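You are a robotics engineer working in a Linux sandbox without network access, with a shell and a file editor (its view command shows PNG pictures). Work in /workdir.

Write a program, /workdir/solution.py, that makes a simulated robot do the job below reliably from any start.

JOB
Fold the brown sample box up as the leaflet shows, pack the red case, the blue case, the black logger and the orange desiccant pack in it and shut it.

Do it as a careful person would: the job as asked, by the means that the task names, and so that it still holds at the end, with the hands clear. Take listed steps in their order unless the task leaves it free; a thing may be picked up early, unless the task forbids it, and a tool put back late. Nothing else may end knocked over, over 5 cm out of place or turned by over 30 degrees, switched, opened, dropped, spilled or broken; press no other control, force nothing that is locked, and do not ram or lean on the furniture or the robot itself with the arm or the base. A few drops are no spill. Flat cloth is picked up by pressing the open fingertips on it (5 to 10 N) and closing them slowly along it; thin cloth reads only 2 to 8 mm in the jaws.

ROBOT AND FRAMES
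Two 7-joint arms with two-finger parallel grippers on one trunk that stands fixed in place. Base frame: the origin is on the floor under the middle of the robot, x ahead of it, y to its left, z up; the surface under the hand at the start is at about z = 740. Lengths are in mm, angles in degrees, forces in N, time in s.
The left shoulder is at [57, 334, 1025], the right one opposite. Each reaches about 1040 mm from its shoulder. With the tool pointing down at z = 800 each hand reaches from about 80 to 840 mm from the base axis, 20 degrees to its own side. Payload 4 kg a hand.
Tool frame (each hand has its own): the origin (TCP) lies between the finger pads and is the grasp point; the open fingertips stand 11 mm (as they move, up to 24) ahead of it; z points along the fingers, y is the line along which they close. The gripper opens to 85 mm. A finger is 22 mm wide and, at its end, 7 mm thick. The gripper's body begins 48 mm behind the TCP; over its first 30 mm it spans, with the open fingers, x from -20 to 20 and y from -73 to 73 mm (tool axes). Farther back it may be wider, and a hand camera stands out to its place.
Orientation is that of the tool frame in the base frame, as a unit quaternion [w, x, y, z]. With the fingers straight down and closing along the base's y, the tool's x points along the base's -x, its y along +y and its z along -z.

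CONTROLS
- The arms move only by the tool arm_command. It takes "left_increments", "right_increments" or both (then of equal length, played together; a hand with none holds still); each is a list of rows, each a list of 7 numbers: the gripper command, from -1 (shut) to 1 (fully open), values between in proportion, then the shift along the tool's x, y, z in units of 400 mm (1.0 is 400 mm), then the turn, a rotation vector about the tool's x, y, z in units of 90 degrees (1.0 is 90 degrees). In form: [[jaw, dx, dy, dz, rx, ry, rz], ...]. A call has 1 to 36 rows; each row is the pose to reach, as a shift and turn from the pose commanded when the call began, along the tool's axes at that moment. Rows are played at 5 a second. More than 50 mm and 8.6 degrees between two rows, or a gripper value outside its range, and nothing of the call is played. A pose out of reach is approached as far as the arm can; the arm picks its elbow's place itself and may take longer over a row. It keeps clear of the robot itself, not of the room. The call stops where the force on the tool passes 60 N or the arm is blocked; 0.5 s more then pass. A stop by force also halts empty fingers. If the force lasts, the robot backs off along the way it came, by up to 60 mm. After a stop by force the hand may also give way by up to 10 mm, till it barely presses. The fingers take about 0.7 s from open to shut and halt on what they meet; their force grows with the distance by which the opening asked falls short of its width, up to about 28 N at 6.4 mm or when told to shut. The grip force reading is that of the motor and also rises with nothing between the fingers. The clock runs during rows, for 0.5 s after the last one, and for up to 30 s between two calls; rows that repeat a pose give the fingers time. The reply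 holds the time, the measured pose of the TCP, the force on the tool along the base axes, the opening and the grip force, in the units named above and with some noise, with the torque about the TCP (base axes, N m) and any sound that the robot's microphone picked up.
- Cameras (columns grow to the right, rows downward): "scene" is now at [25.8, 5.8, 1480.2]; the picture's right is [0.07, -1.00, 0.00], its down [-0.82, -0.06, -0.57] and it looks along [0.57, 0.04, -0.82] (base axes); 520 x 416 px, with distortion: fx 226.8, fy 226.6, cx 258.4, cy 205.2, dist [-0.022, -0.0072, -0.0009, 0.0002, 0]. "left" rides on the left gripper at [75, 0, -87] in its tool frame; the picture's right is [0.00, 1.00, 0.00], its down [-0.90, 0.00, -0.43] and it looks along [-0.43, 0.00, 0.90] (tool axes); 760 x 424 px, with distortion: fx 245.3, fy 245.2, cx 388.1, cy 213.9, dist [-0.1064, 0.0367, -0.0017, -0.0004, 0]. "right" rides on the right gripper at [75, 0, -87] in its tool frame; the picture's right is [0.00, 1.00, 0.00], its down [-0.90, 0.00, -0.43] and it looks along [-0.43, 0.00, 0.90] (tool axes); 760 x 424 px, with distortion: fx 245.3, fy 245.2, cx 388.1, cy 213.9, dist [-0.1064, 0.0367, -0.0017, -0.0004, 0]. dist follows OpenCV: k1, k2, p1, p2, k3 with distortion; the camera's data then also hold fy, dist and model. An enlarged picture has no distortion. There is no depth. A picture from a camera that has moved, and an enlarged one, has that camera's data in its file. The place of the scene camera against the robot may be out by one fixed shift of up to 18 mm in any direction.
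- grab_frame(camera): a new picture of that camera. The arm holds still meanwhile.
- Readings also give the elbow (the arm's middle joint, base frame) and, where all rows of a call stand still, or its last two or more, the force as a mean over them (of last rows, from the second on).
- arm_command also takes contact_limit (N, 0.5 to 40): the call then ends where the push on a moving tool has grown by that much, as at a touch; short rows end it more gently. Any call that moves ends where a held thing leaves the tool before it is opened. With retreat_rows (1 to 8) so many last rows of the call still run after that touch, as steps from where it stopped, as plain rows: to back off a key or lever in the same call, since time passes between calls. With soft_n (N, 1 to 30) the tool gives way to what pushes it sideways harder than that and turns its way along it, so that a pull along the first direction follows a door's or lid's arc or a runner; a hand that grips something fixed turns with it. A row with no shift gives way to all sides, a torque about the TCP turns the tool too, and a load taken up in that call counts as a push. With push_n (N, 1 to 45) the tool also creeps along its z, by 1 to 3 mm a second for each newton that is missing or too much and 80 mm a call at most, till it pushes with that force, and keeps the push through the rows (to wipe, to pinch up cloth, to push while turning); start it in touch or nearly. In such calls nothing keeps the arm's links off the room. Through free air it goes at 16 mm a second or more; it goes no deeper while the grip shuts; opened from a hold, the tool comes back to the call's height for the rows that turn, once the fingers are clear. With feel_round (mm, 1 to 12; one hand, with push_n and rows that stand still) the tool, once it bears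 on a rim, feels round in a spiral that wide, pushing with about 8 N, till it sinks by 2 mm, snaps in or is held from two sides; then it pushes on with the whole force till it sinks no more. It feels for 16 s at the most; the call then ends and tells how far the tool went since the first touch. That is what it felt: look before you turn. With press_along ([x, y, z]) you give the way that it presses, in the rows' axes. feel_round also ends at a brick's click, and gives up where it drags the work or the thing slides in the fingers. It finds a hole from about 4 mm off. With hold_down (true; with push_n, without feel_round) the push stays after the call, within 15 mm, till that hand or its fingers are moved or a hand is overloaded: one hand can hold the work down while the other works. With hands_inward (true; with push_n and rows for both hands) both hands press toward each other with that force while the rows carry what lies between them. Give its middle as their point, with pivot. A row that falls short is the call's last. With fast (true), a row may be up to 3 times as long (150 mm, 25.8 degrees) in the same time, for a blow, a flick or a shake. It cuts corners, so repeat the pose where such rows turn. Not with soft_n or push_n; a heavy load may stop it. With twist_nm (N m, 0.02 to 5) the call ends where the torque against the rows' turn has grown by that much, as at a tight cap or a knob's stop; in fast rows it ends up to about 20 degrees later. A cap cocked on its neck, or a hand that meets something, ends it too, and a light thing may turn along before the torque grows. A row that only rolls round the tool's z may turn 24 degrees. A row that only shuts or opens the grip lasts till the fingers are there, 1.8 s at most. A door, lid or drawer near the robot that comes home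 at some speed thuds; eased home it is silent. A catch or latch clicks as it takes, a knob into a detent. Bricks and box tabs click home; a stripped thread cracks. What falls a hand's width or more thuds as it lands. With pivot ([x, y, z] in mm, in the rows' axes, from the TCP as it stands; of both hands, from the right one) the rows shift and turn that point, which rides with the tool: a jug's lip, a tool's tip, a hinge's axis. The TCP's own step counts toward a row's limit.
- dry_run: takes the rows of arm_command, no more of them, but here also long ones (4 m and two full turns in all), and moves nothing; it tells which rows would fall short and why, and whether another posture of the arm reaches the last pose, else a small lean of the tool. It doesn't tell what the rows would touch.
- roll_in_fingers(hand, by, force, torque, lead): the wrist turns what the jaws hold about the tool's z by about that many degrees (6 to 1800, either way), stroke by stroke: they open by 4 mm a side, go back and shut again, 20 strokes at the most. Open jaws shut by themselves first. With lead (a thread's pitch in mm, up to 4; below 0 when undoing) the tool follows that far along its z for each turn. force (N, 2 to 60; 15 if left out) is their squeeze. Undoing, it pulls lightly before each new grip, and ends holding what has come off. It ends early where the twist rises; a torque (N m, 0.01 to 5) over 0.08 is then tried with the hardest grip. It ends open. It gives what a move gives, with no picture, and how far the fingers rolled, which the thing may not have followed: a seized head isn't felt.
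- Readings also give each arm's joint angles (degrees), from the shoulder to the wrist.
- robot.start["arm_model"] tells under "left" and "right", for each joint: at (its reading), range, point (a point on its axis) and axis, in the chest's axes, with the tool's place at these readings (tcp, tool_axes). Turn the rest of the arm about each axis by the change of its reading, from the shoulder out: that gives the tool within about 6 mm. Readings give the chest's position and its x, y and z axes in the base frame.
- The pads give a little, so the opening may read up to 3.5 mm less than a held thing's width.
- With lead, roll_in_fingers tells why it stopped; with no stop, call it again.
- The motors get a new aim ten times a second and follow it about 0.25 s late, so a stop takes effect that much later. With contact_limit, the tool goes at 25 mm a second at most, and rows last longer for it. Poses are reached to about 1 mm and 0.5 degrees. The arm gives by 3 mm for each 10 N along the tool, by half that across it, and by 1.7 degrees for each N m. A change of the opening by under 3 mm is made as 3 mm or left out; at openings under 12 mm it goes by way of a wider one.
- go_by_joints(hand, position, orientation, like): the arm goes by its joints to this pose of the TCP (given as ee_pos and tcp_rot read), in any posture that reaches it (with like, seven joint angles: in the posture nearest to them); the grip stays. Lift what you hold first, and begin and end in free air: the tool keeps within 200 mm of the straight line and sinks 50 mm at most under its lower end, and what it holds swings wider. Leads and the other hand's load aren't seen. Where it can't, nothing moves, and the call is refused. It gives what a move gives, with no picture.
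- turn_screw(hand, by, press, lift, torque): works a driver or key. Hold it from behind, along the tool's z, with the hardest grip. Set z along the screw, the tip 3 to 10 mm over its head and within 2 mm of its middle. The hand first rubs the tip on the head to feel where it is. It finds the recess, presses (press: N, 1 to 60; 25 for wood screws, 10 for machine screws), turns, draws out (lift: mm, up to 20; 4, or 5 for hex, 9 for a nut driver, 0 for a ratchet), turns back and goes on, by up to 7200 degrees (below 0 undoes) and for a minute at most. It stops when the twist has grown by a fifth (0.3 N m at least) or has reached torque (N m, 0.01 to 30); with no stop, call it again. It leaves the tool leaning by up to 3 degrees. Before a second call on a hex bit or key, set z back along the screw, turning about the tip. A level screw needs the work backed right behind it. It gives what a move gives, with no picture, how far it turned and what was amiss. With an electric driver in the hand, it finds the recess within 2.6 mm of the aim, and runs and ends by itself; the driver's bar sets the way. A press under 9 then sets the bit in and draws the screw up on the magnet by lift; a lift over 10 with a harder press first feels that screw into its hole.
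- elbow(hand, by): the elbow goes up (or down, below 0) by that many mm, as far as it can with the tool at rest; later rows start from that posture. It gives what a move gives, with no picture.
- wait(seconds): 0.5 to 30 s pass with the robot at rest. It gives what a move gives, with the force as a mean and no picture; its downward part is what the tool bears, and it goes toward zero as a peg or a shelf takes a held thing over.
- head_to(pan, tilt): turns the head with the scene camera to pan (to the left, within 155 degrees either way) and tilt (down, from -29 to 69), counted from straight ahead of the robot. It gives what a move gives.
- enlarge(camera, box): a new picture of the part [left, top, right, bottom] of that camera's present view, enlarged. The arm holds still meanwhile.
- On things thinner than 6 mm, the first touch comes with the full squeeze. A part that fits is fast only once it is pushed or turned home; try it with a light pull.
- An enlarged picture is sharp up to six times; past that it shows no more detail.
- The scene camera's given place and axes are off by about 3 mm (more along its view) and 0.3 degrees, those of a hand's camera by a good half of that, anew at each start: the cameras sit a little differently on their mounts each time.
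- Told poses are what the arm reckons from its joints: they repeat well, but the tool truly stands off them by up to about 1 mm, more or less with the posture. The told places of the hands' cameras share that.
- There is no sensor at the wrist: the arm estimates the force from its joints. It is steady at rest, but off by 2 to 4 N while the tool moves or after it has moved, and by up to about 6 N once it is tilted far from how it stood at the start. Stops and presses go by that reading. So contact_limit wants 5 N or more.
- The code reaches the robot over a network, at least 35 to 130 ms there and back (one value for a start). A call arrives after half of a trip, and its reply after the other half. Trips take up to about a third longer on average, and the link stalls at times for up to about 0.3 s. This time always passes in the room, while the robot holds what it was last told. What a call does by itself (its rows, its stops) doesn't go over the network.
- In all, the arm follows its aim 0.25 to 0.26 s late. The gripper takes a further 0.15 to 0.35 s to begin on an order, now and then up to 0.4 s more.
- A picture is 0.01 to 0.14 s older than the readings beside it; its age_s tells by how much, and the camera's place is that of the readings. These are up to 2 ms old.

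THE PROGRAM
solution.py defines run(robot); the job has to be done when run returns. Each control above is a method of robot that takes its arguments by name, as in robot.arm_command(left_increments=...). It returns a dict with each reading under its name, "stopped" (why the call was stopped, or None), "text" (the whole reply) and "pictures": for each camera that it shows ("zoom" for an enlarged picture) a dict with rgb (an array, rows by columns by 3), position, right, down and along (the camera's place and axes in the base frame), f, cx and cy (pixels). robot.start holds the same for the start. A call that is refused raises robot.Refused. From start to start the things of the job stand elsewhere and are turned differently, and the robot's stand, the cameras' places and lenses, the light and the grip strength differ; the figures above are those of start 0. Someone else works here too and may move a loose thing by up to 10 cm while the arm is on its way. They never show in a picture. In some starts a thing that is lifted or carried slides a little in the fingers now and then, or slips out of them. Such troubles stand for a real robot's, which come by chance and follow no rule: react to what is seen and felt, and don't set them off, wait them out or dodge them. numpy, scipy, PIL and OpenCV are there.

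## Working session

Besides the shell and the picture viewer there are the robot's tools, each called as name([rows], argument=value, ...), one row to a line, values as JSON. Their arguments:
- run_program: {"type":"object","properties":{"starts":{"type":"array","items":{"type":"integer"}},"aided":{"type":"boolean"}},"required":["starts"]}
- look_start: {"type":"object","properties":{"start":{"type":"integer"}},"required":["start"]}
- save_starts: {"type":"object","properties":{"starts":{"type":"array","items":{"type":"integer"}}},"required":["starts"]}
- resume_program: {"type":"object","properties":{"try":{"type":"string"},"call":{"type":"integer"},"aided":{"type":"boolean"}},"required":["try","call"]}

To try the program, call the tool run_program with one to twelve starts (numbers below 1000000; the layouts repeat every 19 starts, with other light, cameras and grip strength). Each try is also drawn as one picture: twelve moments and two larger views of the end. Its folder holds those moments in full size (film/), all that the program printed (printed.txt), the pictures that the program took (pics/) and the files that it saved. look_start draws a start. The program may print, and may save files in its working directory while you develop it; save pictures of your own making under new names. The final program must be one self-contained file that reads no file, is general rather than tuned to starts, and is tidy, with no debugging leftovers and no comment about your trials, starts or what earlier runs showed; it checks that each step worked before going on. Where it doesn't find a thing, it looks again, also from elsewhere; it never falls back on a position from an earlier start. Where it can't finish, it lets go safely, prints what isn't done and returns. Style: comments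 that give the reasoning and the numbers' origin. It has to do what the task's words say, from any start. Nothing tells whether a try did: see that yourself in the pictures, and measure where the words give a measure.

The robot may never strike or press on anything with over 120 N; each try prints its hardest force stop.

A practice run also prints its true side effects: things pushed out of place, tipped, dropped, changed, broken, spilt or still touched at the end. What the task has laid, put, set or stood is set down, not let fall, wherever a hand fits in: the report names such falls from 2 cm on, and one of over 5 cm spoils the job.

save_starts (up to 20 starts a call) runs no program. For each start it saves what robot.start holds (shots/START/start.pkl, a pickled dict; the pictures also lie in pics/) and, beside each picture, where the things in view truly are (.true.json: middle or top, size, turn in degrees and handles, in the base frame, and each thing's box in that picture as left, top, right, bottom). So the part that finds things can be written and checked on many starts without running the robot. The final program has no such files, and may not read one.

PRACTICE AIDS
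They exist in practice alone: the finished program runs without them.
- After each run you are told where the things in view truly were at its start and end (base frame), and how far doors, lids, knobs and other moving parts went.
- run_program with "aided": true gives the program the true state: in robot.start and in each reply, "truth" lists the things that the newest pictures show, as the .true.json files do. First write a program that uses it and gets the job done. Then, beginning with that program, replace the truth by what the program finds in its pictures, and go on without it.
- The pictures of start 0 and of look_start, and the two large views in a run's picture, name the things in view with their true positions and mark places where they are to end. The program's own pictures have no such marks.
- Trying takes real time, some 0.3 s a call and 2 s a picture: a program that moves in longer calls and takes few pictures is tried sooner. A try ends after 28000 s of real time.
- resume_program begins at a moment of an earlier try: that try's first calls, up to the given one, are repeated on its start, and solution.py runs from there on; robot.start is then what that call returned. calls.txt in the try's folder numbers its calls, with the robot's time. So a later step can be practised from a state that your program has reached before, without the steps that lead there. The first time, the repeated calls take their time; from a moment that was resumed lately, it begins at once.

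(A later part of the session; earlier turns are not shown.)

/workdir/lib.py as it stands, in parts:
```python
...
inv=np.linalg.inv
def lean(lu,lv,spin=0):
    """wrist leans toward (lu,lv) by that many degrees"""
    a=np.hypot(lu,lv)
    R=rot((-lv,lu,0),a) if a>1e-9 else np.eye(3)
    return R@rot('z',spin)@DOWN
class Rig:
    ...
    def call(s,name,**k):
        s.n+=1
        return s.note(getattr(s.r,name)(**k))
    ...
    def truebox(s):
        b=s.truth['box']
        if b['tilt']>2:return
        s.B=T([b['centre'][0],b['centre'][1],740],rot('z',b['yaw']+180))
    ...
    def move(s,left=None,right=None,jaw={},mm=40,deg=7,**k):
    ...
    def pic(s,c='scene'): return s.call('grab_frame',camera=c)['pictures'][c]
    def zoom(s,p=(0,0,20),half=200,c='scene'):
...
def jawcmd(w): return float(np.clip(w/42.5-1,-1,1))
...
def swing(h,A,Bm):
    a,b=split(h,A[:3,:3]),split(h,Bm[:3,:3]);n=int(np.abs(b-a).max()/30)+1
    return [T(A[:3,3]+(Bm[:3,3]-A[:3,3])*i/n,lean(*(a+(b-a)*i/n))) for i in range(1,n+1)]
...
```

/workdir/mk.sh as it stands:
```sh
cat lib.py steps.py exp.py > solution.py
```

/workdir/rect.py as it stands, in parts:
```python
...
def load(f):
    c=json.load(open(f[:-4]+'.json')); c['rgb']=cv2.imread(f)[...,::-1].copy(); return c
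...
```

View /workdir/start0/pics/000_scene.png

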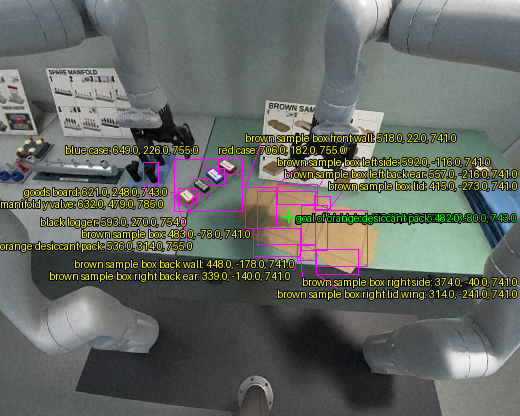

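View /workdir/runs/034_start18/film.png

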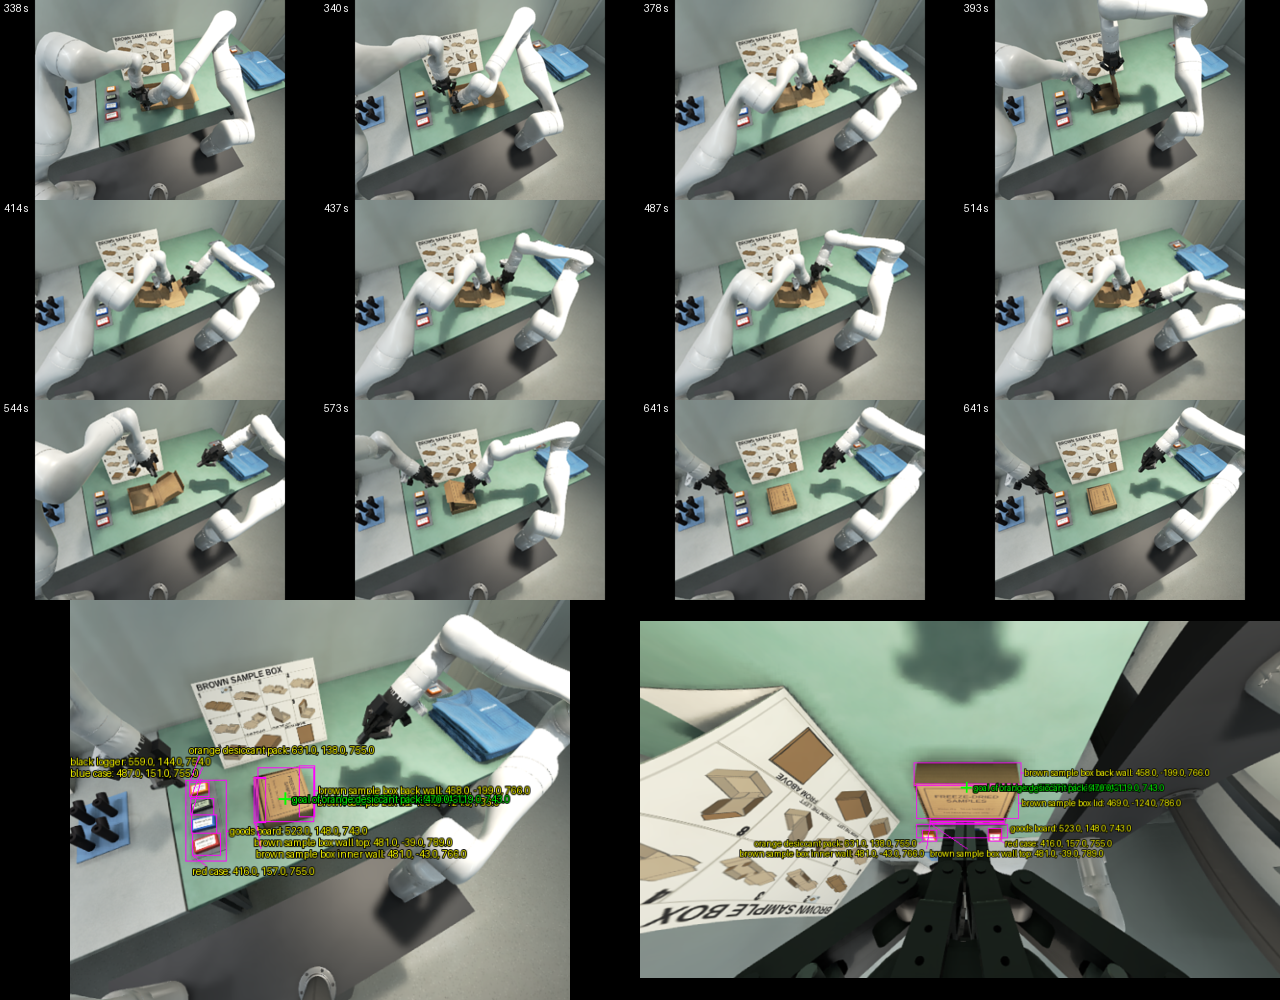

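```bash
cd /workdir && cut -c1-200 runs/034_start18/printed.txt | head -60; sed -n 205,228p runs/034_start18/calls.txt; python3 -c "
import json
d=json.load(open('shots/18/pics/000_scene.true.json'))
for t in d['things']: print(t)
"
```

```text
===== back 2
8 hold: L[   3.6 -228.9    6.2] e[ 3.4 -3.6 24.8] F[-5.8  5.3 26.6] | 
11 brace: L[   1.2 -226.2    6.2] e[ 5.7 -5.  25.5] F[-1.5  1.7 28.6] | 
16 push i=8 d=6.2 e=37.8 z=1.1: R[   1.9 -309.6    3.6] e[ 1.9 -5.8  0.8] F[ -0.4 -12.    4.6] | bw=-0 lid=0 lf=0
17 psi36 r=39.4 a=30: R[   1.6 -304.4   22. ] e[ 1.6 -7.3  0.1] F[  0.7 -13.6   1.6] | bw=-0 lid=0 lf=28
18 psi55 r=39.8 a=49: R[   1.7 -296.1   32.6] e[ 1.7 -6.7  3.1] F[ -1.  -13.6   8.9] | bw=-0 lid=0 lf=48
20 rest: R[   1.3 -324.7   44.3] e[ 1.3  0.6 -0.5] F[-0.3  2.   0.2] | bw=-0 lid=0 lf=24
23 shut 3.2: R[   2.  -292.7   18.8] e[ 1.8 -0.8  0.8] F[ 0.1 -2.5  3.1] | bw=-0 lid=0 lf=59
27 hold: L[1.4 9.4 6.9] e[ 1.2 -0.4 16.1] F[-6.3  4.2 25.8] | 
28 phi90: R[  1.4 -81.7 221.8] e[ 1.4 -0.1  0.3] F[ 6.4 -2.4 -0.9] | bw=81 lf=-2
33 phi0: L[  0.5 119.7 220. ] e[ 0.5 -0.3 -0.1] F[-0.2 -3.   0.7] R[   1.6 -291.7   18.7] e[1.6 0.2 0.7] F[-0.8  2.   5.8] | bw=32 lid=-0 lf=59 box[469.0, -136.0, 785.0]172.0 t32
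38 hold: L[   1.2 -211.8    6.3] e[ 1.1 -1.6 21.2] F[-7.1  9.2 26.1] | 
38 held: L[   1.2 -211.8    6.3] e[ 1.1 -1.6 21.2] F[-7.1  9.2 26.1] R[   1.7 -292.2   18.7] e[ 1.8 -0.3  0.7] F[0.5 1.3 4.3] | bw=32 lid=0 lf=59 box[468.0, -137.0, 785.0]173.0 t32
40 off: R[   1.1 -322.5   53.3] e[ 1.2  0.  -0.1] F[-0.7  0.8  0.1] | bw=32 lid=0 lf=32
===== flap 40
42 top: R[   1.  -285.9   29.9] e[ 1.  -0.4 -1.4] F[ 1.7 -2.6 -0.9] | bw=32 lid=0 lf=101
43 peak: R[   0.9 -286.2   34.2] e[ 0.8 -0.4  0.6] F[ 1.1 -1.7  1. ] | bw=32 lid=0 lf=94
45 rest: R[   1.6 -319.2   57.9] e[ 1.5  0.2 -0.4] F[ 0.3  0.7 -0.5] | bw=32 lid=0 lf=53
===== wings 45
48 brace: L[   2.  -212.3    6.3] e[  4.3 -12.2  23.6] F[ 2.3 -7.8 20.8] | 
56 push i=14 d=8.7 e=33.5 z=2.0: R[ 110.3 -213.8    4.5] e[8.1 1.1 1. ] F[13.7  0.9  0.1] | llw=2 lid=0 lf=53
57 psi36 r=38.4 a=31: R[ 104.3 -214.    22.1] e[8.3 1.  2. ] F[14.5  2.1  1.4] | llw=29 lid=0 lf=53
58 psi55 r=39.2 a=49: R[  97.2 -214.1   31.8] e[8.1 0.9 4.8] F[13.2  0.4  6. ] | llw=46 lid=0 lf=53
60 rest: R[ 131.  -213.9   43.3] e[ 1.2  1.1 -0.7] F[ 0.9 -1.3  0.2] | llw=24 lid=0 lf=53
62 top: R[  93.9 -214.5   30.7] e[ 3.3  0.5 -0. ] F[ 4.  -0.2  3. ] | llw=90 lid=0 lf=53
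63 peak: R[  65.9 -239.4   15.7] e[1.9 0.4 2.5] F[2.2 1.1 6.3] | llw=153 lid=0 lf=53
65 rest: R[ 125.8 -238.6   56.8] e[ 1.5  1.1 -1. ] F[-1.5  0.8 -0.9] | llw=92 lid=0 lf=53
68 brace: L[  -1.  -211.     6.6] e[13.9 -6.8 27.1] F[ 9.5 -3.8 25.4] | 
72 push i=4 d=7.1 e=42.1 z=3.1: R[-118.9 -216.2    9.6] e[-6.5  0.4  3.4] F[-15.   -4.3  18.4] | lid=0 lf=53 rlw=0
73 psi36 r=39.2 a=25: R[-115.5 -216.    22.7] e[-9.4  0.8 -2.3] F[-20.9  -3.6   3.5] | lid=0 lf=53 rlw=20
74 psi55 r=39.7 a=43: R[-109.  -215.8   33.3] e[-10.2   0.9   1.1] F[-22.8  -6.6  12.2] | lid=0 lf=53 rlw=37
76 rest: R[-128.5 -217.3   44.7] e[ 1.3 -0.5 -1. ] F[1.4 1.  0.5] | lid=0 lf=53 rlw=18
78 top: R[ -91.5 -213.9   28.7] e[-0.9  0.6 -2.3] F[-4.6 -0.1  0.1] | lid=0 lf=53 rlw=106
79 peak: R[ -66.7 -238.8   16.8] e[-0.8  0.6 -0.2] F[-3.   1.   5.2] | lid=0 lf=53 rlw=164
81 rest: R[-123.6 -239.6   56.5] e[ 0.8 -0.1 -1.4] F[-0.   1.7 -0.2] | lid=0 lf=53 rlw=98
83 tilt: L[   1.2 -209.2    6.3] e[15.8 -5.  26.8] F[11.  -2.6 23.5] R[   5.9 -364.2  201.6] e[ 2.1 -0.3 -1. ] F[1.  1.8 0.6] | bw=32 box[469.0, -135.0, 785.0]172.0 t32
85 free: L[   5.9 -104.7  201.1] e[ 1.2 -0.2  1. ] F[ 0.6 -2.1  0.5] R[  10.3 -368.8  201.2] e[ 1.9 -0.4 -1.4] F[1.1 2.3 0.7] | bw=31 lbe=86 llw=92 ls=89 lid=0 lf=53 rbe=84 rlw=98 rs=89 wt=91 box[469.
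===== shut 85
88 press: L[46.1 84.5 49.4] e[ 1.1 -1.4  5.1] F[-1.9 -0.9  8.4] | lbe=86 lf=53
91 up: L[46.4 85.  49.1] e[ 1.3 -0.9  4.8] F[-1.6 -1.6  8.3] R[-14.5 -83.1 131.2] e[ 0.6 -0.6 -0.6] F[ 1.2 -1.1  1. ] | llw=92 lid=9 lf=53 rlw=98 box[469.0, -122.0, 742.0]172.0 t0
92 up: L[46.5 85.1 49.2] e[ 1.5 -0.7  4.9] F[-1.4 -1.7  8.2] R[-14.1 -83.3 131.4] e[ 1.  -0.9 -0.4] F[ 1.6 -1.2  1. ] | llw=92 lid=9 lf=53 rlw=98 box[470.0, -122.0, 742.0]172.0 t0
93 a50: L[46.6 85.6 49.2] e[ 1.5 -0.3  4.9] F[-0.5 -0.8  8.8] R[-14.7 -22.  103.5] e[ 0.4 -0.4  0.2] F[-0.2 -2.1  0.3] | bw=90 llw=92 lid=49 lf=53 rlw=98 box[470.0, -122.0, 743.0]172.0 t1
===== 93
94 left off: L[ 45.  124.3 149.6] e[ 0.  -0.7 -0.4] F[ 0.3 -4.5  0.2] R[-14.7 -22.3 103.7] e[ 0.4 -0.7  0.4] F[-0.3 -1.5  1. ] | bw=90 llw=92 lid=47 lf=53 rlw=98 box[470.0, -118.0, 741.0]172.0 t0
95 a60: L[ 45.4 124.1 149.9] e[ 0.4 -0.9 -0.1] F[ 0.8 -4.   0. ] R[-14.2 -13.2  92.2] e[0.8 0.1 0.1] F[ 0.3 -0.2  2.6] | bw=90 llw=92 lid=56 lf=53 rlw=98 box[470.0, -115.0, 741.0]172.0 t0
96 on flap: L[ 15.4  80.6 108.9] e[ 0.4 -0.4  0.4] F[ 0.4 -3.7  2.1] R[-14.1 -13.4  91.7] e[ 1.  -0.1 -0.4] F[0.  0.  0.7] | bw=90 llw=92 lid=62 lf=54 rlw=98 box[469.0, -125.0, 741.0]172.0 t0
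97 stop: L[ 16.   81.4 109.2] e[1.  0.4 0.7] F[-0.  -1.3  2.8] R[-14.6 -91.7  39.6] e[ 0.4 -0.6 -0.5] F[ 1.1 -3.9  1.1] | bw=90 lid=61 lf=62 rlw=98 box[470.0, -122.0, 741.0]172.0 t0
99 K63,75: L[ 16.   79.3 102.5] e[0.9 0.1 0.5] F[-0.2  1.6  1.5] R[-14.6 -91.6  39.7] e[ 0.4 -0.5 -0.4] F[ 0.7 -4.2  1.1] | bw=90 lid=62 lf=77 rlw=98 box[470.0, -122.0, 741.0]172.0 t0
100 K64,90: L[16.3 77.  96.3] e[1.3 1.2 0.3] F[1.5 3.1 3.8] R[-14.6 -92.1  39.7] e[ 0.5 -1.  -0.4] F[ 0.6 -5.2  1.2] | bw=90 lid=64 lf=88 box[470.0, -122.0, 741.0]172.0 t0
101 K65,106: L[16.7 72.9 92.7] e[1.7 1.7 1.4] F[0.3 2.3 4.5] R[-14.2 -92.5  39.8] e[ 0.9 -1.3 -0.3] F[ 0.5 -6.3  1.2] | bw=90 lid=65 lf=101 box[470.0, -122.0, 741.0]171.0 t0
102 K72,106: L[16.3 76.5 73.9] e[1.3 1.  0.3] F[3.  1.3 2.3] R[-14.3 -92.5  39.9] e[ 0.8 -1.4 -0.2] F[ 0.4 -6.2  1.1] | bw=90 lid=72 lf=103 box[470.0, -122.0, 741.0]171.0 t0
103 K77,105: L[16.1 78.4 61. ] e[1.1 0.8 0.3] F[0.1 1.6 3.6] R[-14.2 -92.6  39.9] e[ 0.9 -1.4 -0.2] F[ 0.5 -6.   1.1] | bw=90 lid=76 lf=103 box[470.0, -123.0, 742.0]172.0 t0
104 K80,103: L[16.6 79.4 52.3] e[ 1.5  0.7 -0.5] F[2.1 2.7 2.6] R[-14.1 -92.3  40. ] e[ 0.9 -1.2 -0.1] F[ 0.7 -5.7  1.1] | bw=90 lid=80 lf=102 box[470.0, -122.0, 742.0]171.0 t0
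106 let go: L[15.7 97.5 52.4] e[ 0.7 -1.1  0.6] F[-1.  -1.7  1.3] R[-14.3 -91.1  39.9] e[ 0.8  0.1 -0.2] F[ 0.9 -1.9  1.9] | bw=86 lid=82 lf=92 box[470.0, -117.0, 741.0]172.0 t0
108 press: L[15.7 54.2 47.5] e[ 0.6 -0.7  1.5] F[-2.5 -2.4  4.7] R[-14.3 -91.2  39.9] e[ 0.8 -0.  -0.2] F[ 0.9 -2.1  1.8] | bw=88 lid=95 lf=85 box[470.0, -117.0, 741.0]172.0 t0
110 off: L[ 15.4  54.5 110.6] e[ 0.4 -0.5  0.6] F[ 0.7 -1.3  0.2] R[ -13.5 -116.6   40.2] e[ 1.5 -0.5  0.1] F[-0.3 -0.   1.7] | bw=88 lid=95 lf=85 box[470.0, -117.0, 741.0]172.0 t0
115 end: L[  0.3 253.7 197.2] e[ 0.2 -0.   0.4] F[ 1.7 -1.8  1.6] R[   1.1 -246.7  199.7] e[ 1.2 -0.6 -0.7] F[-0.6  0.5  0.9] | bw=88 lf=85 box[470.0, -117.0, 741.0]172.0 t0
116 end: L[  0.4 252.9 196.6] e[ 0.3 -0.8 -0.2] F[ 1.6 -1.9  0.7] R[   1.1 -246.7  199.7] e[ 1.2 -0.6 -0.7] F[-0.6  0.4  1. ] | bw=88 lf=85 box[470.0, -117.0, 741.0]172.0 t0
116
205 486.7 s wait
206 490.5 s arm_command
207 491.6 s arm_command
208 492.4 s arm_command
209 493.4 s arm_command
210 494.2 s arm_command
211 497.7 s arm_command
212 498.9 s arm_command
213 500.7 s arm_command
214 504.0 s arm_command
215 506.6 s arm_command
216 512.2 s wait
217 514.1 s arm_command
218 515.5 s arm_command
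219 520.1 s arm_command
220 523.3 s arm_command
221 531.9 s wait
222 534.9 s arm_command
223 535.8 s arm_command
224 537.8 s arm_command
225 544.4 s arm_command
226 544.4 s enlarge
227 545.2 s arm_command
228 547.4 s arm_command
{'name': 'brown sample box', 'centre': [479.0, -130.0, 741.0], 'size': [183.0, 163.0, 3.0], 'yaw': 176.0, 'tilt': 0, 'foot_top_z': [740.0, 743.0], 'box': [273, 203, 326, 254]}
{'name': 'red case', 'centre': [416.0, 157.0, 755.0], 'size': [74.0, 42.0, 19.0], 'yaw': -92.0, 'tilt': 0, 'foot_top_z': [746.0, 765.0], 'box': [198, 233, 224, 248]}
{'name': 'brown sample box inside', 'top': [479.0, -132.0, 743.0], 'size': [156.0, 126.0], 'yaw': 176.0}
{'name': 'blue case', 'centre': [487.0, 151.0, 755.0], 'size': [74.0, 42.0, 19.0], 'yaw': -99.0, 'tilt': 0, 'foot_top_z': [746.0, 765.0], 'box': [203, 213, 228, 229]}
{'name': 'black logger', 'centre': [559.0, 144.0, 754.0], 'size': [68.0, 34.0, 17.0], 'yaw': -93.0, 'tilt': 0, 'foot_top_z': [746.0, 763.0], 'box': [210, 199, 230, 210]}
{'name': 'orange desiccant pack', 'centre': [631.0, 138.0, 755.0], 'size': [60.0, 40.0, 18.0], 'yaw': -97.0, 'tilt': 0, 'foot_top_z': [746.0, 764.0], 'box': [215, 182, 233, 195]}
{'name': 'brown sample box back wall', 'centre': [471.0, -236.0, 741.0], 'moves': 'turns', 'axis': [-1.0, 0.08, 0.0], 'pivot': [472.0, -212.0, 741.0], 'now': -0.0, 'shut_open': [90.0, 0.0], 'box': [323, 207, 342, 256]}
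{'name': 'brown sample box left back ear', 'centre': [586.0, -244.0, 741.0], 'handles': [[575.0, -264.0, 741.0]], 'moves': 'turns', 'axis': [-1.0, 0.08, 0.0], 'pivot': [589.0, -217.0, 741.0], 'now': 0.0, 'shut_open': [90.0, 0.0], 'box': [321, 196, 337, 207]}
{'name': 'goods board', 'centre': [523.0, 148.0, 743.0], 'size': [104.0, 284.0, 6.0], 'yaw': -95.0, 'tilt': 0, 'foot_top_z': [740.0, 746.0], 'box': [194, 182, 240, 253]}
{'name': 'brown sample box left side', 'centre': [594.0, -139.0, 741.0], 'moves': 'turns', 'axis': [-0.08, -1.0, 0.0], 'pivot': [570.0, -137.0, 741.0], 'now': 0.0, 'shut_open': [90.0, 0.0], 'box': [277, 193, 322, 207]}
{'name': 'brown sample box lid', 'centre': [463.0, -336.0, 741.0], 'moves': 'turns', 'axis': [-1.0, 0.08, 0.0], 'pivot': [469.0, -260.0, 741.0], 'now': 0.0, 'shut_open': [90.0, 0.0], 'box': [336, 209, 391, 258]}
{'name': 'brown sample box right back ear', 'centre': [356.0, -226.0, 741.0], 'handles': [[358.0, -247.0, 741.0]], 'moves': 'turns', 'axis': [-1.0, 0.08, 0.0], 'pivot': [357.0, -199.0, 741.0], 'now': 0.0, 'shut_open': [90.0, 0.0], 'box': [325, 255, 344, 269]}
{'name': 'manifold y valve', 'centre': [582.0, 429.0, 785.0], 'size': [30.0, 68.0, 78.0], 'yaw': 90.0, 'tilt': 0, 'foot_top_z': [746.0, 824.0], 'box': [128, 181, 145, 207]}
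{'name': 'brown sample box left lid wing', 'centre': [568.0, -347.0, 741.0], 'handles': [[580.0, -359.0, 741.0]], 'moves': 'turns', 'axis': [-0.08, -1.0, 0.0], 'pivot': [550.0, -343.0, 741.0], 'now': 0.0, 'shut_open': [90.0, 0.0], 'box': [338, 201, 378, 211]}
{'name': 'brown sample box right side', 'centre': [363.0, -122.0, 741.0], 'moves': 'turns', 'axis': [0.08, 1.0, 0.0], 'pivot': [387.0, -123.0, 741.0], 'now': 0.0, 'shut_open': [90.0, 0.0], 'box': [273, 249, 326, 268]}
{'name': 'brown sample box front wall', 'centre': [487.0, -25.0, 741.0], 'moves': 'turns', 'axis': [1.0, -0.08, 0.0], 'pivot': [485.0, -49.0, 741.0], 'now': -0.0, 'shut_open': [90.0, 0.0], 'box': [258, 202, 277, 249]}
```

```bash
cd /workdir && python3 - <<'E'
import json,pickle,numpy as np
for s in range(19):
    T={}
    for c in ['scene','right','left']:
        for t in json.load(open(f'shots/{s}/pics/000_{c}.true.json'))['things']: T[t['name']]=t
    d=pickle.load(open(f'shots/{s}/start.pkl','rb'))
    b=T['brown sample box'];g=T.get('goods board')
    o=f"{s:2d} box{b['centre'][:2]} {(b['yaw'])%360-180:.0f} board{g['centre'][:2] if g else None} {g['yaw'] if g else None} "
    for n in('red case','blue case','black logger','orange desiccant pack'):
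        if n in T:o+=f" {n[:3]}({T[n]['centre'][0]:.0f},{T[n]['centre'][1]:.0f},{T[n]['yaw']:.0f})"
    print(o,d['chest position'],d['head pan, tilt'],[round(x) for x in d['left_ee_pos']],[round(x) for x in d['right_ee_pos']])
import cv2
print(cv2.imread('runs/034_start18/pics/272_zoom.png').shape,open('runs/034_start18/pics/272_zoom.json').read())
print(d.keys(),d['pictures']['left'].keys())
E
```

```text
 0 box[483.0, -78.0] -19 board[621.0, 248.0] 52.0  red(706,182,55) blu(649,226,48) bla(593,270,54) ora(536,314,50) [-0.1, -0.1, 1024.8] [4.0, 55.3] [471, 272, 1039] [444, -120, 1048]
 1 box[504.0, -158.0] 1 boardNone None  red(476,166,-88) blu(548,165,-95) bla(620,164,-89) ora(692,163,-93) [0.1, -0.1, 1024.9] [-1.8, 62.5] [461, 288, 1041] [533, -107, 987]
 2 box[461.0, -154.0] -32 board[529.0, 150.0] -82.0  red(422,135,-79) blu(494,145,-86) bla(565,155,-80) ora(636,165,-84) [0.1, 0.0, 1024.7] [-20.6, 63.7] [483, 248, 992] [519, -162, 990]
 3 box[432.0, -142.0] 24 board[526.0, 162.0] 97.0  red(633,176,100) blu(562,167,93) bla(490,157,99) ora(419,148,95) [-0.1, -0.1, 1024.9] [-3.4, 58.3] [418, 192, 1080] [431, -159, 1076]
 4 box[470.0, -160.0] 24 board[627.0, 155.0] 79.0  red(733,135,82) blu(662,148,75) bla(592,162,81) ora(521,176,77) [0.0, -0.2, 1024.7] [-10.9, 64.0] [543, 314, 1000] [502, -208, 1011]
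 5 box[533.0, -80.0] -23 boardNone None  red(508,195,-79) blu(579,205,-86) bla(650,215,-80) ora(721,226,-84) [-0.2, 0.1, 1024.7] [0.3, 43.7] [520, 351, 1004] [521, -154, 978]
 6 box[362.0, -241.0] 16 board[580.0, 49.0] 82.0  red(687,35,85) blu(616,44,78) bla(544,54,84) ora(473,63,80) [-0.0, -0.0, 1024.7] [-15.5, 64.7] [451, 88, 1075] [464, -284, 1039]
 7 box[495.0, -130.0] -13 board[682.0, 131.0] -89.0  red(574,129,-86) blu(646,130,-93) bla(718,132,-87) ora(790,134,-91) [-0.1, 0.0, 1024.8] [-20.5, 53.5] [512, 181, 987] [559, -282, 973]
 8 box[491.0, -186.0] 3 boardNone None  red(558,140,-67) blu(626,164,-74) bla(693,189,-68) ora(761,213,-72) [0.0, -0.1, 1024.9] [-13.8, 47.4] [475, 264, 1023] [504, -204, 1027]
 9 box[458.0, -215.0] -11 board[703.0, 121.0] -109.0  red(601,157,-106) blu(669,133,-113) bla(737,109,-107) ora(805,85,-111) [0.0, -0.1, 1024.8] [-6.3, 47.1] [489, 236, 1002] [467, -278, 1078]
10 box[445.0, -183.0] -31 boardNone None  red(432,126,-74) blu(502,143,-81) bla(572,159,-75) ora(642,176,-79) [0.0, 0.1, 1024.8] [8.9, 58.9] [463, 285, 1070] [509, -190, 1043]
11 box[402.0, -173.0] -23 board[519.0, 128.0] -67.0  red(420,85,-64) blu(486,114,-71) bla(552,142,-65) ora(618,171,-69) [0.1, 0.1, 1025.0] [0.6, 58.0] [506, 197, 1050] [512, -181, 1026]
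12 box[501.0, -159.0] -17 board[439.0, 200.0] -66.0  red(340,157,-63) blu(406,186,-70) bla(472,215,-64) ora(538,243,-68) [-0.1, 0.1, 1024.9] [-3.9, 67.4] [472, 268, 1000] [439, -138, 1044]
13 box[459.0, -264.0] -16 board[489.0, 93.0] -101.0  red(383,114,-98) blu(454,100,-105) bla(524,86,-99) ora(595,73,-103) [-0.2, 0.1, 1024.7] [-20.1, 52.1] [516, 171, 979] [540, -319, 1004]
14 box[461.0, -169.0] -1 board[464.0, 164.0] -81.0  red(357,148,-78) blu(428,159,-85) bla(499,170,-79) ora(571,180,-83) [-0.0, 0.1, 1024.6] [-3.0, 58.9] [487, 242, 1042] [513, -179, 1046]
15 box[358.0, -205.0] -8 board[480.0, 66.0] 94.0  red(588,73,97) blu(516,68,90) bla(445,63,96) ora(373,59,92) [-0.3, 0.3, 1024.9] [-16.2, 61.4] [523, 148, 1010] [509, -192, 994]
16 box[501.0, -171.0] -1 boardNone None  red(456,88,-88) blu(528,87,-95) bla(600,86,-89) ora(672,84,-93) [-0.1, 0.1, 1024.8] [2.8, 50.5] [489, 237, 1030] [478, -259, 994]
17 box[381.0, -164.0] 11 boardNone None  red(271,187,-80) blu(342,195,-87) bla(414,203,-81) ora(485,212,-85) [-0.0, -0.1, 1024.8] [2.4, 62.2] [524, 368, 1021] [441, -129, 1050]
18 box[479.0, -130.0] -4 board[523.0, 148.0] -95.0  red(416,157,-92) blu(487,151,-99) bla(559,144,-93) ora(631,138,-97) [0.1, -0.1, 1024.7] [1.3, 53.9] [491, 233, 1001] [505, -200, 998]
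(417, 520, 3) {"position": [15.0, -33.1, 1476.4], "right": [-0.4221, -0.9066, 0.0], "down": [-0.7695, 0.3583, -0.5288], "along": [0.4794, -0.2232, -0.8488], "f": 856.2, "cx": 315.6, "cy": 254.7, "age_s": 0.099}
dict_keys(['stopped', 'text', 'clock', 'left_ee_pos', 'left_tcp_rot', 'left_wrist_force', 'left_torque', 'left_opening', 'left_grip_force', 'left_joint angles', 'left_elbow', 'right_ee_pos', 'right_tcp_rot', 'right_wrist_force', 'right_torque', 'right_opening', 'right_grip_force', 'right_joint angles', 'right_elbow', 'chest position', 'chest axes', 'head pan, tilt', 'pictures', 'arm_model']) dict_keys(['position', 'right', 'down', 'along', 'f', 'cx', 'cy', 'fy', 'dist', 'model', 'age_s', 'rgb'])
```

View /workdir/runs/034_start18/pics/272_zoom.png

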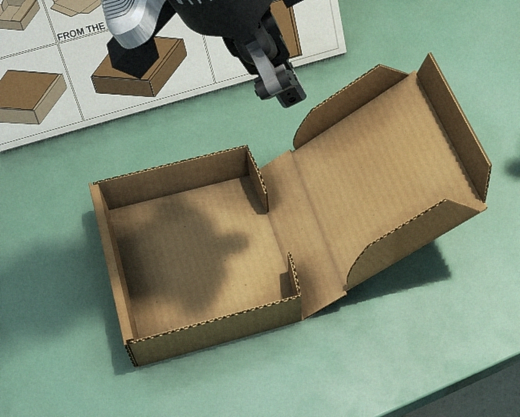

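```bash
cd /workdir && cat > feas.py <<'E'
from lib import *
G={'sides':[('L',(-148,-5,5),(-14,0)),('L',(-55,45,20),(-10,10)),('R',(0,-10,0),(0,-20)),('L',(0,10,0),(0,20)),('R',(148,5,5),(14,0)),('R',(55,-45,20),(10,-10))],
'bears':[('L',(0,10,0),(0,20)),('R',(155,-105,9),(15,-15)),('R',(-150,-105,9),(0,-30)),('R',(-150,-105,110),(0,-30)),('R',(-70,-45,9),(13,-30))],
'front':[('R',(0,-35,0),(0,-36)),('L',(155,108,9),(15,15)),('L',(155,108,110),(15,15)),('L',(-150,108,9),(0,15)),('L',(0,195,0),(0,14)),('L',(0,70,15),(0,0)),('L',(0,70,130),(0,0)),('R',(-65,78,50),(-22,-28)),('R',(-65,0,80),(-22,-28))],
'back':[('L',(0,-225,0),(0,20)),('L',(0,-225,130),(0,20)),('R',(0,-330,0),(0,-14)),('R',(0,-81,220),(0,0)),('R',(135,-215,0),(14,0)),('R',(-135,-215,0),(-14,-42)),('R',(-135,-215,110),(-14,-42))],
'pack':[('L',(36,-31,9),(0,0)),('L',(36,-31,100),(0,0))],
'shut':[('R',(-15,-330,14),(0,-35)),('R',(-15,-13,92),(0,-35)),('L',(45,86,50),(0,25)),('L',(15,55,110),(0,15))]}
S={'L':np.array([59,335,1025]),'R':np.array([59,-335,1025])}
for n,ps in G.items():
    o=n
    for x in(340,375,420,460,480):
        ok=[]
        for y in range(-330,-40,5):
            d=[np.linalg.norm(np.array([x,y,740])+p-334*lean(*l)[:,2]-S[h]) for h,p,l in ps]
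            if min(d)>265 and max(d)<712: ok.append(y)
        o+=f'  x{x}:'+(f'{ok[0]}..{ok[-1]}'+('*' if len(ok)!=(ok[-1]-ok[0])//5+1 else '') if ok else 'none')
    print(o)
E
python3 feas.py
```

```text
sides  x340:-330..-45  x375:-330..-45  x420:-330..-45  x460:-330..-45  x480:-330..-55
bears  x340:-330..-295  x375:-330..-270  x420:-330..-225  x460:-330..-150  x480:-330..-45
front  x340:none  x375:none  x420:none  x460:none  x480:-80..-45
back  x340:-185..-150  x375:-170..-140  x420:-145..-115  x460:-120..-80  x480:-105..-55
pack  x340:-250..-45  x375:-230..-45  x420:-205..-45  x460:-175..-45  x480:-155..-45
shut  x340:-330..-45  x375:-330..-45  x420:-330..-45  x460:-330..-45  x480:-330..-45
```

```bash
cd /workdir && cat > exp.py <<'E'
import pickle
def run(robot):
    g=Rig(robot);g.call('head_to',pan=-8,tilt=60);D={}
    def keep(n,p): D[n]=(p,{k:g.truth[k] for k in g.fresh},{k:v for k,v in g.st.items() if k not in('pictures','truth')})
    L=T((340,330,1050),lean(0,0,270));R=T((340,-500,1050),lean(0,0,-270))
    a,b=swing('left',g.cmd['left'],L),swing('right',g.cmd['right'],R)
    g.move(left=a,right=b,jaw={'left':-1,'right':-1},mm=45,deg=8)
    keep('scene',g.pic());g.truebox()
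    keep('wide',g.zoom((0,-40,0),480))
    keep('box',g.zoom((0,-65,0),320))
    G=np.mean([g.truth[n]['centre'] for n in('red case','blue case','black logger','orange desiccant pack') if n in g.truth],0)
    keep('goods',g.zoom((inv(g.B)@np.r_[G,1])[:3],230))
    C=(g.B@[0,-65,0,1])[:3];C[0]=max(C[0],420)
    g.move(left=T(C+[0,150,250],lean(0,10,270)),right=T(C+[0,-130,250],lean(0,-10,-270)),mm=45,deg=8)
    keep('left',g.pic('left'));keep('right',g.pic('right'))
    G=np.array(g.truth['blue case']['centre'])
    g.move(left=T(G+[0,0,130],lean(0,0,270)),jaw={'left':jawcmd(60)},mm=45,deg=8)
    keep('over',g.pic('left'))
    pickle.dump(D,open('D.pkl','wb'))
E
sh mk.sh
```

```text
(no output)
```

run_program(starts=[15,6,17,9], aided=true)

```text
start 15: the program ran to its end; ended at 16 s after 13 calls; force stops 0; side effects: none; picture: runs/035_start15/film.png
truly, at the start (base frame, mm): brown sample box middle [358.0, -205.0, 741.0], turned 172.0 degrees; red case middle [588.0, 73.0, 755.0], turned 97.0 degrees; brown sample box inside top [358.0, -206.0, 743.0], turned 172.0 degrees; blue case middle [516.0, 68.0, 755.0], turned 90.0 degrees; black logger middle [445.0, 63.0, 754.0], turned 96.0 degrees; orange desiccant pack middle [373.0, 59.0, 755.0], turned 92.0 degrees; leaflet middle [656.0, -283.0, 873.0], turned -104.0 degrees; brown sample box left side middle [473.0, -221.0, 741.0], turned to 0.0 degrees (shut 90.0, open 0.0); brown sample box left front ear middle [487.0, -114.0, 741.0], turned to -0.0 degrees (shut 90.0, open 0.0); goods board middle [480.0, 66.0, 743.0], turned 94.0 degrees; manifold y valve middle [532.0, 329.0, 785.0], turned 90.0 degrees; brown sample box left back ear middle [458.0, -325.0, 741.0],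 turned to 0.0 degrees (shut 90.0, open 0.0); brown sample box front wall middle [373.0, -100.0, 741.0], turned to -0.0 degrees (shut 90.0, open 0.0); manifold y valve middle [632.0, 329.0, 785.0], turned 90.0 degrees; brown sample box wall top middle [376.0, -73.0, 741.0], turned to -0.0 degrees (shut 90.0, open 0.0); brown sample box inner wall middle [380.0, -46.0, 741.0], turned to -0.0 degrees (shut 90.0, open 0.0)
truly, at the end (base frame, mm): brown sample box middle [358.0, -205.0, 741.0], turned 172.0 degrees; red case middle [588.0, 73.0, 755.0], turned 97.0 degrees; brown sample box inside top [358.0, -206.0, 743.0], turned 172.0 degrees; blue case middle [516.0, 68.0, 755.0], turned 90.0 degrees; black logger middle [445.0, 63.0, 754.0], turned 96.0 degrees; orange desiccant pack middle [373.0, 59.0, 755.0], turned 92.0 degrees; goods board middle [480.0, 66.0, 743.0], turned 94.0 degrees; brown sample box inner wall middle [380.0, -46.0, 741.0], turned to -0.0 degrees (shut 90.0, open 0.0); brown sample box left front ear middle [487.0, -114.0, 741.0], turned to -0.0 degrees (shut 90.0, open 0.0); brown sample box wall top middle [376.0, -73.0, 741.0], turned to -0.0 degrees (shut 90.0, open 0.0); brown sample box left lid wing middle [434.0, -427.0, 741.0], turned to 0.0 degrees (shut 90.0, open 0.0); brown sample box left back ear middle [458.0, -325.0, 741.0], turned to 0.0 degrees (shut 90.0, open 0.0); brown sample box front wall middle [373.0, -100.0, 741.0], turned to -0.0 degrees (shut 90.0, open 0.0); brown sample box lid middle [330.0, -409.0, 741.0], turned to 0.0 degrees (shut 90.0, open 0.0); brown sample box back wall middle [343.0, -309.0, 741.0], turned to -0.0 degrees (shut 90.0, open 0.0); manifold y valve middle [532.0, 329.0, 785.0],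 turned 90.0 degrees
truly, parts that move: brown sample box left side turns from 90 (shut) to 0 (open) degrees: 0 at the start, 0 to 0 on the way, 0 at the end; brown sample box left front ear turns from 90 (shut) to 0 (open) degrees: -0 at the start, -0 to -0 on the way, -0 at the end; brown sample box left back ear turns from 90 (shut) to 0 (open) degrees: 0 at the start, 0 to 0 on the way, 0 at the end; brown sample box front wall turns from 90 (shut) to 0 (open) degrees: -0 at the start, -0 to -0 on the way, -0 at the end; brown sample box wall top turns from 90 (shut) to 0 (open) degrees: -0 at the start, -0 to -0 on the way, -0 at the end; brown sample box inner wall turns from 90 (shut) to 0 (open) degrees: -0 at the start, -0 to -0 on the way, -0 at the end; brown sample box left lid wing turns from 90 (shut) to 0 (open) degrees: 0 at the start, 0 to 0 on the way, 0 at the end; brown sample box lid turns from 90 (shut) to 0 (open) degrees: 0 at the start, 0 to 0 on the way, 0 at the end

start 6: the program ran to its end; ended at 16 s after 13 calls; force stops 0; side effects: none; picture: runs/035_start6/film.png
truly, at the start (base frame, mm): brown sample box middle [362.0, -241.0, 741.0], turned -164.0 degrees; red case middle [687.0, 35.0, 755.0], turned 85.0 degrees; brown sample box inside top [363.0, -243.0, 743.0], turned -164.0 degrees; blue case middle [616.0, 44.0, 755.0], turned 78.0 degrees; black logger middle [544.0, 54.0, 754.0], turned 84.0 degrees; orange desiccant pack middle [473.0, 63.0, 755.0], turned 80.0 degrees; leaflet middle [655.0, -294.0, 873.0], turned -89.0 degrees; brown sample box left back ear middle [503.0, -309.0, 741.0], turned to 0.0 degrees (shut 90.0, open 0.0); brown sample box left side middle [473.0, -208.0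, 741.0], turned to 0.0 degrees (shut 90.0, open 0.0); brown sample box back wall middle [392.0, -342.0, 741.0], turned to -0.0 degrees (shut 90.0, open 0.0); brown sample box left lid wing middle [522.0, -412.0, 741.0], turned to 0.0 degrees (shut 90.0, open 0.0); brown sample box lid middle [420.0, -439.0, 741.0], turned to 0.0 degrees (shut 90.0, open 0.0); brown sample box left front ear middle [443.0, -105.0, 741.0], turned to -0.0 degrees (shut 90.0, open 0.0); brown sample box front wall middle [332.0, -139.0, 741.0], turned to -0.0 degrees (shut 90.0, open 0.0); goods board middle [580.0, 49.0, 743.0], turned 82.0 degrees; brown sample box right back ear middle [281.0, -374.0, 741.0], turned to 0.0 degrees (shut 90.0, open 0.0)
truly, at the end (base frame, mm): brown sample box middle [362.0, -241.0, 741.0], turned -164.0 degrees; red case middle [687.0, 35.0, 755.0], turned 85.0 degrees; brown sample box inside top [363.0, -243.0, 743.0], turned -164.0 degrees; blue case middle [616.0, 44.0, 755.0], turned 78.0 degrees; black logger middle [544.0, 54.0, 754.0], turned 84.0 degrees; orange desiccant pack middle [473.0, 63.0, 755.0], turned 80.0 degrees; goods board middle [580.0, 49.0, 743.0], turned 82.0 degrees; brown sample box lid middle [420.0, -439.0, 741.0], turned to 0.0 degrees (shut 90.0, open 0.0); brown sample box back wall middle [392.0, -342.0, 741.0], turned to -0.0 degrees (shut 90.0, open 0.0); brown sample box lid flap middle [447.0, -531.0, 741.0], turned to 0.0 degrees (shut 90.0, open 0.0); brown sample box left lid wing middle [522.0, -412.0, 741.0], turned to 0.0 degrees (shut 90.0, open 0.0); brown sample box right lid wing middle [320.0, -472.0, 741.0], turned to 0.0 degrees (shut 90.0, open 0.0); brown sample box left front ear middle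 [443.0, -105.0, 741.0], turned to -0.0 degrees (shut 90.0, open 0.0); brown sample box left back ear middle [503.0, -309.0, 741.0], turned to 0.0 degrees (shut 90.0, open 0.0); brown sample box right back ear middle [281.0, -374.0, 741.0], turned to 0.0 degrees (shut 90.0, open 0.0); manifold y valve middle [632.0, 329.0, 785.0], turned 90.0 degrees
truly, parts that move: brown sample box left back ear turns from 90 (shut) to 0 (open) degrees: 0 at the start, 0 to 0 on the way, 0 at the end; brown sample box left side turns from 90 (shut) to 0 (open) degrees: 0 at the start, 0 to 0 on the way, 0 at the end; brown sample box back wall turns from 90 (shut) to 0 (open) degrees: -0 at the start, -0 to -0 on the way, -0 at the end; brown sample box left lid wing turns from 90 (shut) to 0 (open) degrees: 0 at the start, 0 to 0 on the way, 0 at the end; brown sample box lid turns from 90 (shut) to 0 (open) degrees: 0 at the start, 0 to 0 on the way, 0 at the end; brown sample box left front ear turns from 90 (shut) to 0 (open) degrees: -0 at the start, -0 to -0 on the way, -0 at the end; brown sample box front wall turns from 90 (shut) to 0 (open) degrees: -0 at the start, -0 to -0 on the way, -0 at the end; brown sample box right back ear turns from 90 (shut) to 0 (open) degrees: 0 at the start, 0 to 0 on the way, 0 at the end

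start 17: the program crashed; ended at 4 s after 2 calls; force stops 0; side effects: none; picture: runs/035_start17/film.png
truly, at the start (base frame, mm): brown sample box middle [381.0, -164.0, 741.0], turned -169.0 degrees; red case middle [271.0, 187.0, 755.0], turned -80.0 degrees; brown sample box inside top [381.0, -166.0, 743.0], turned -169.0 degrees; blue case middle [342.0, 195.0, 755.0], turned -87.0 degrees; black logger middle [414.0, 203.0, 754.0], turned -81.0 degrees; orange desiccant pack middle [485.0, 212.0, 755.0], turned -85.0 degrees; manifold y valve middle [532.0, 429.0, 785.0], turned 90.0 degrees; manifold y valve middle [632.0, 429.0, 785.0], turned 90.0 degrees; manifold y valve middle [532.0, 501.0, 785.0], turned 90.0 degrees; manifold y valve middle [632.0, 501.0, 785.0], turned 90.0 degrees; valve board middle [585.0, 465.0, 751.0], turned -90.0 degrees; brown sample box left side middle [494.0, -143.0, 741.0], turned to 0.0 degrees (shut 90.0, open 0.0); leaflet middle [669.0, -165.0, 873.0], turned -86.0 degrees; brown sample box left front ear middle [474.0, -37.0, 741.0], turned to -0.0 degrees (shut 90.0, open 0.0); brown sample box front wall middle [361.0, -60.0, 741.0], turned to -0.0 degrees (shut 90.0, open 0.0); brown sample box wall top middle [356.0, -34.0, 741.0], turned to -0.0 degrees (shut 90.0, open 0.0)
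truly, at the end (base frame, mm): brown sample box middle [381.0, -164.0, 741.0], turned -169.0 degrees; red case middle [271.0, 187.0, 755.0], turned -80.0 degrees; brown sample box inside top [381.0, -166.0, 743.0], turned -169.0 degrees; blue case middle [342.0, 195.0, 755.0], turned -87.0 degrees; black logger middle [414.0, 203.0, 754.0], turned -81.0 degrees; orange desiccant pack middle [485.0, 212.0, 755.0], turned -85.0 degrees; manifold y valve middle [532.0, 429.0, 785.0], turned 90.0 degrees; manifold y valve middle [532.0, 501.0, 785.0], turned 90.0 degrees; manifold y valve middle [632.0, 429.0, 785.0], turned 90.0 degrees; manifold y valve middle [632.0, 501.0, 785.0], turned 90.0 degrees; brown sample box back wall middle [401.0, -268.0, 741.0], turned to -0.0 degrees (shut 90.0, open 0.0); valve board middle [585.0, 465.0, 751.0], turned -90.0 degrees; brown sample box left back ear middle [514.0, -246.0, 741.0], turned to 0.0 degrees (shut 90.0, open 0.0); brown sample box left side middle [494.0, -143.0, 741.0], turned to 0.0 degrees (shut 90.0, open 0.0); leaflet middle [669.0, -165.0, 873.0], turned -86.0 degrees; goods board middle [378.0, 199.0, 743.0], turned -83.0 degrees
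truly, parts that move: brown sample box left side turns from 90 (shut) to 0 (open) degrees: 0 at the start, 0 to 0 on the way, 0 at the end; brown sample box left front ear turns from 90 (shut) to 0 (open) degrees: -0 at the start, -0 to -0 on the way, -0 at the end; brown sample box front wall turns from 90 (shut) to 0 (open) degrees: -0 at the start, -0 to -0 on the way, -0 at the end; brown sample box wall top turns from 90 (shut) to 0 (open) degrees: -0 at the start, -0 to -0 on the way, -0 at the end; brown sample box back wall turns from 90 (shut) to 0 (open) degrees: -0 at the start, -0 to -0 on the way, -0 at the end; brown sample box left back ear turns from 90 (shut) to 0 (open) degrees: 0 at the start, 0 to 0 on the way, 0 at the end
   ! 2 ['left hand out of reach, approached as far as the arm can: row 9 (row 9: joint 6, 7 at its end (1 is at the shoulder); short by 3.0 mm and 5.0 degrees)']
out of reach

start 9: the program ran to its end; ended at 16 s after 13 calls; force stops 0; side effects: none; picture: runs/035_start9/film.png
truly, at the start (base frame, mm): brown sample box middle [458.0, -215.0, 741.0], turned 169.0 degrees; red case middle [601.0, 157.0, 755.0], turned -106.0 degrees; brown sample box inside top [458.0, -217.0, 743.0], turned 169.0 degrees; blue case middle [669.0, 133.0, 755.0], turned -113.0 degrees; black logger middle [737.0, 109.0, 754.0], turned -107.0 degrees; orange desiccant pack middle [805.0, 85.0, 755.0], turned -111.0 degrees; manifold y valve middle [632.0, 379.0, 785.0], turned 90.0 degrees; manifold y valve middle [632.0, 451.0, 785.0], turned 90.0 degrees; brown sample box back wall middle [439.0, -319.0, 741.0], turned to -0.0 degrees (shut 90.0, open 0.0); manifold y valve middle [732.0, 379.0, 785.0],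 turned 90.0 degrees; brown sample box left back ear middle [552.0, -340.0, 741.0], turned to 0.0 degrees (shut 90.0, open 0.0); goods board middle [703.0, 121.0, 743.0], turned -109.0 degrees; brown sample box left side middle [572.0, -237.0, 741.0], turned to 0.0 degrees (shut 90.0, open 0.0); brown sample box right back ear middle [325.0, -297.0, 741.0], turned to 0.0 degrees (shut 90.0, open 0.0); brown sample box lid middle [420.0, -418.0, 741.0], turned to 0.0 degrees (shut 90.0, open 0.0); brown sample box right side middle [345.0, -194.0, 741.0], turned to 0.0 degrees (shut 90.0, open 0.0)
truly, at the end (base frame, mm): brown sample box middle [458.0, -215.0, 741.0], turned 169.0 degrees; red case middle [601.0, 157.0, 755.0], turned -106.0 degrees; brown sample box inside top [458.0, -217.0, 743.0], turned 169.0 degrees; blue case middle [669.0, 133.0, 755.0], turned -113.0 degrees; black logger middle [737.0, 109.0, 754.0], turned -107.0 degrees; orange desiccant pack middle [805.0, 85.0, 755.0], turned -111.0 degrees; goods board middle [703.0, 121.0, 743.0], turned -109.0 degrees; brown sample box lid middle [420.0, -418.0, 741.0], turned to 0.0 degrees (shut 90.0, open 0.0); brown sample box left lid wing middle [523.0, -441.0, 741.0], turned to 0.0 degrees (shut 90.0, open 0.0); brown sample box back wall middle [439.0, -319.0, 741.0], turned to -0.0 degrees (shut 90.0, open 0.0); manifold y valve middle [632.0, 379.0, 785.0], turned 90.0 degrees; manifold y valve middle [732.0, 379.0, 785.0], turned 90.0 degrees; brown sample box lid flap middle [403.0, -512.0, 741.0], turned to 0.0 degrees (shut 90.0, open 0.0); brown sample box left back ear middle [552.0, -340.0, 741.0], turned to 0.0 degrees (shut 90.0, open 0.0); brown sample box right lid wing middle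 [316.0, -402.0, 741.0], turned to 0.0 degrees (shut 90.0, open 0.0); brown sample box right back ear middle [325.0, -297.0, 741.0], turned to 0.0 degrees (shut 90.0, open 0.0)
truly, parts that move: brown sample box back wall turns from 90 (shut) to 0 (open) degrees: -0 at the start, -0 to -0 on the way, -0 at the end; brown sample box left back ear turns from 90 (shut) to 0 (open) degrees: 0 at the start, 0 to 0 on the way, 0 at the end; brown sample box left side turns from 90 (shut) to 0 (open) degrees: 0 at the start, 0 to 0 on the way, 0 at the end; brown sample box right back ear turns from 90 (shut) to 0 (open) degrees: 0 at the start, 0 to 0 on the way, 0 at the end; brown sample box lid turns from 90 (shut) to 0 (open) degrees: 0 at the start, 0 to 0 on the way, 0 at the end; brown sample box right side turns from 90 (shut) to 0 (open) degrees: 0 at the start, 0 to 0 on the way, 0 at the end; brown sample box right lid wing turns from 90 (shut) to 0 (open) degrees: 0 at the start, 0 to 0 on the way, 0 at the end; brown sample box lid flap turns from 90 (shut) to 0 (open) degrees: 0 at the start, 0 to 0 on the way, 0 at the end
```

```bash
cd /workdir && cat > sh2.py <<'E'
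import sys,glob,cv2,numpy as np,os
f=[]
for a in sys.argv[1:]: f+=sorted(glob.glob(a))
ims=[]
for x in f:
    im=cv2.imread(x);s=min(520/im.shape[1],416/im.shape[0]) if len(f)>4 else min(760/im.shape[1],520/im.shape[0])
    im=cv2.resize(im,None,fx=s,fy=s,interpolation=cv2.INTER_AREA if s<1 else cv2.INTER_CUBIC);cv2.putText(im,x.replace('runs/','').replace('pics/','')[-30:-4],(4,16),0,.5,(0,255,255),2);ims.append(im)
H=max(i.shape[0] for i in ims);W=max(i.shape[1] for i in ims);n=3 if len(f)>4 else min(2,len(f))
out=np.zeros((H*((len(ims)+n-1)//n),W*n,3),np.uint8)
for k,i in enumerate(ims): out[k//n*H:k//n*H+i.shape[0],k%n*W:k%n*W+i.shape[1]]=i
cv2.imwrite('v/a.png',out);print(len(f))
E
ls runs/035_start15/pics; python3 sh2.py 'runs/035_start15/pics/00[1-9]*.png' 'runs/035_start15/pics/01*.png'
```

```text
000_left.json
000_left.png
000_right.json
000_right.png
000_scene.json
000_scene.png
005_scene.json
005_scene.png
006_scene.json
006_scene.png
007_zoom.json
007_zoom.png
008_zoom.json
008_zoom.png
009_zoom.json
009_zoom.png
011_left.json
011_left.png
012_right.json
012_right.png
014_left.json
014_left.png
8
```

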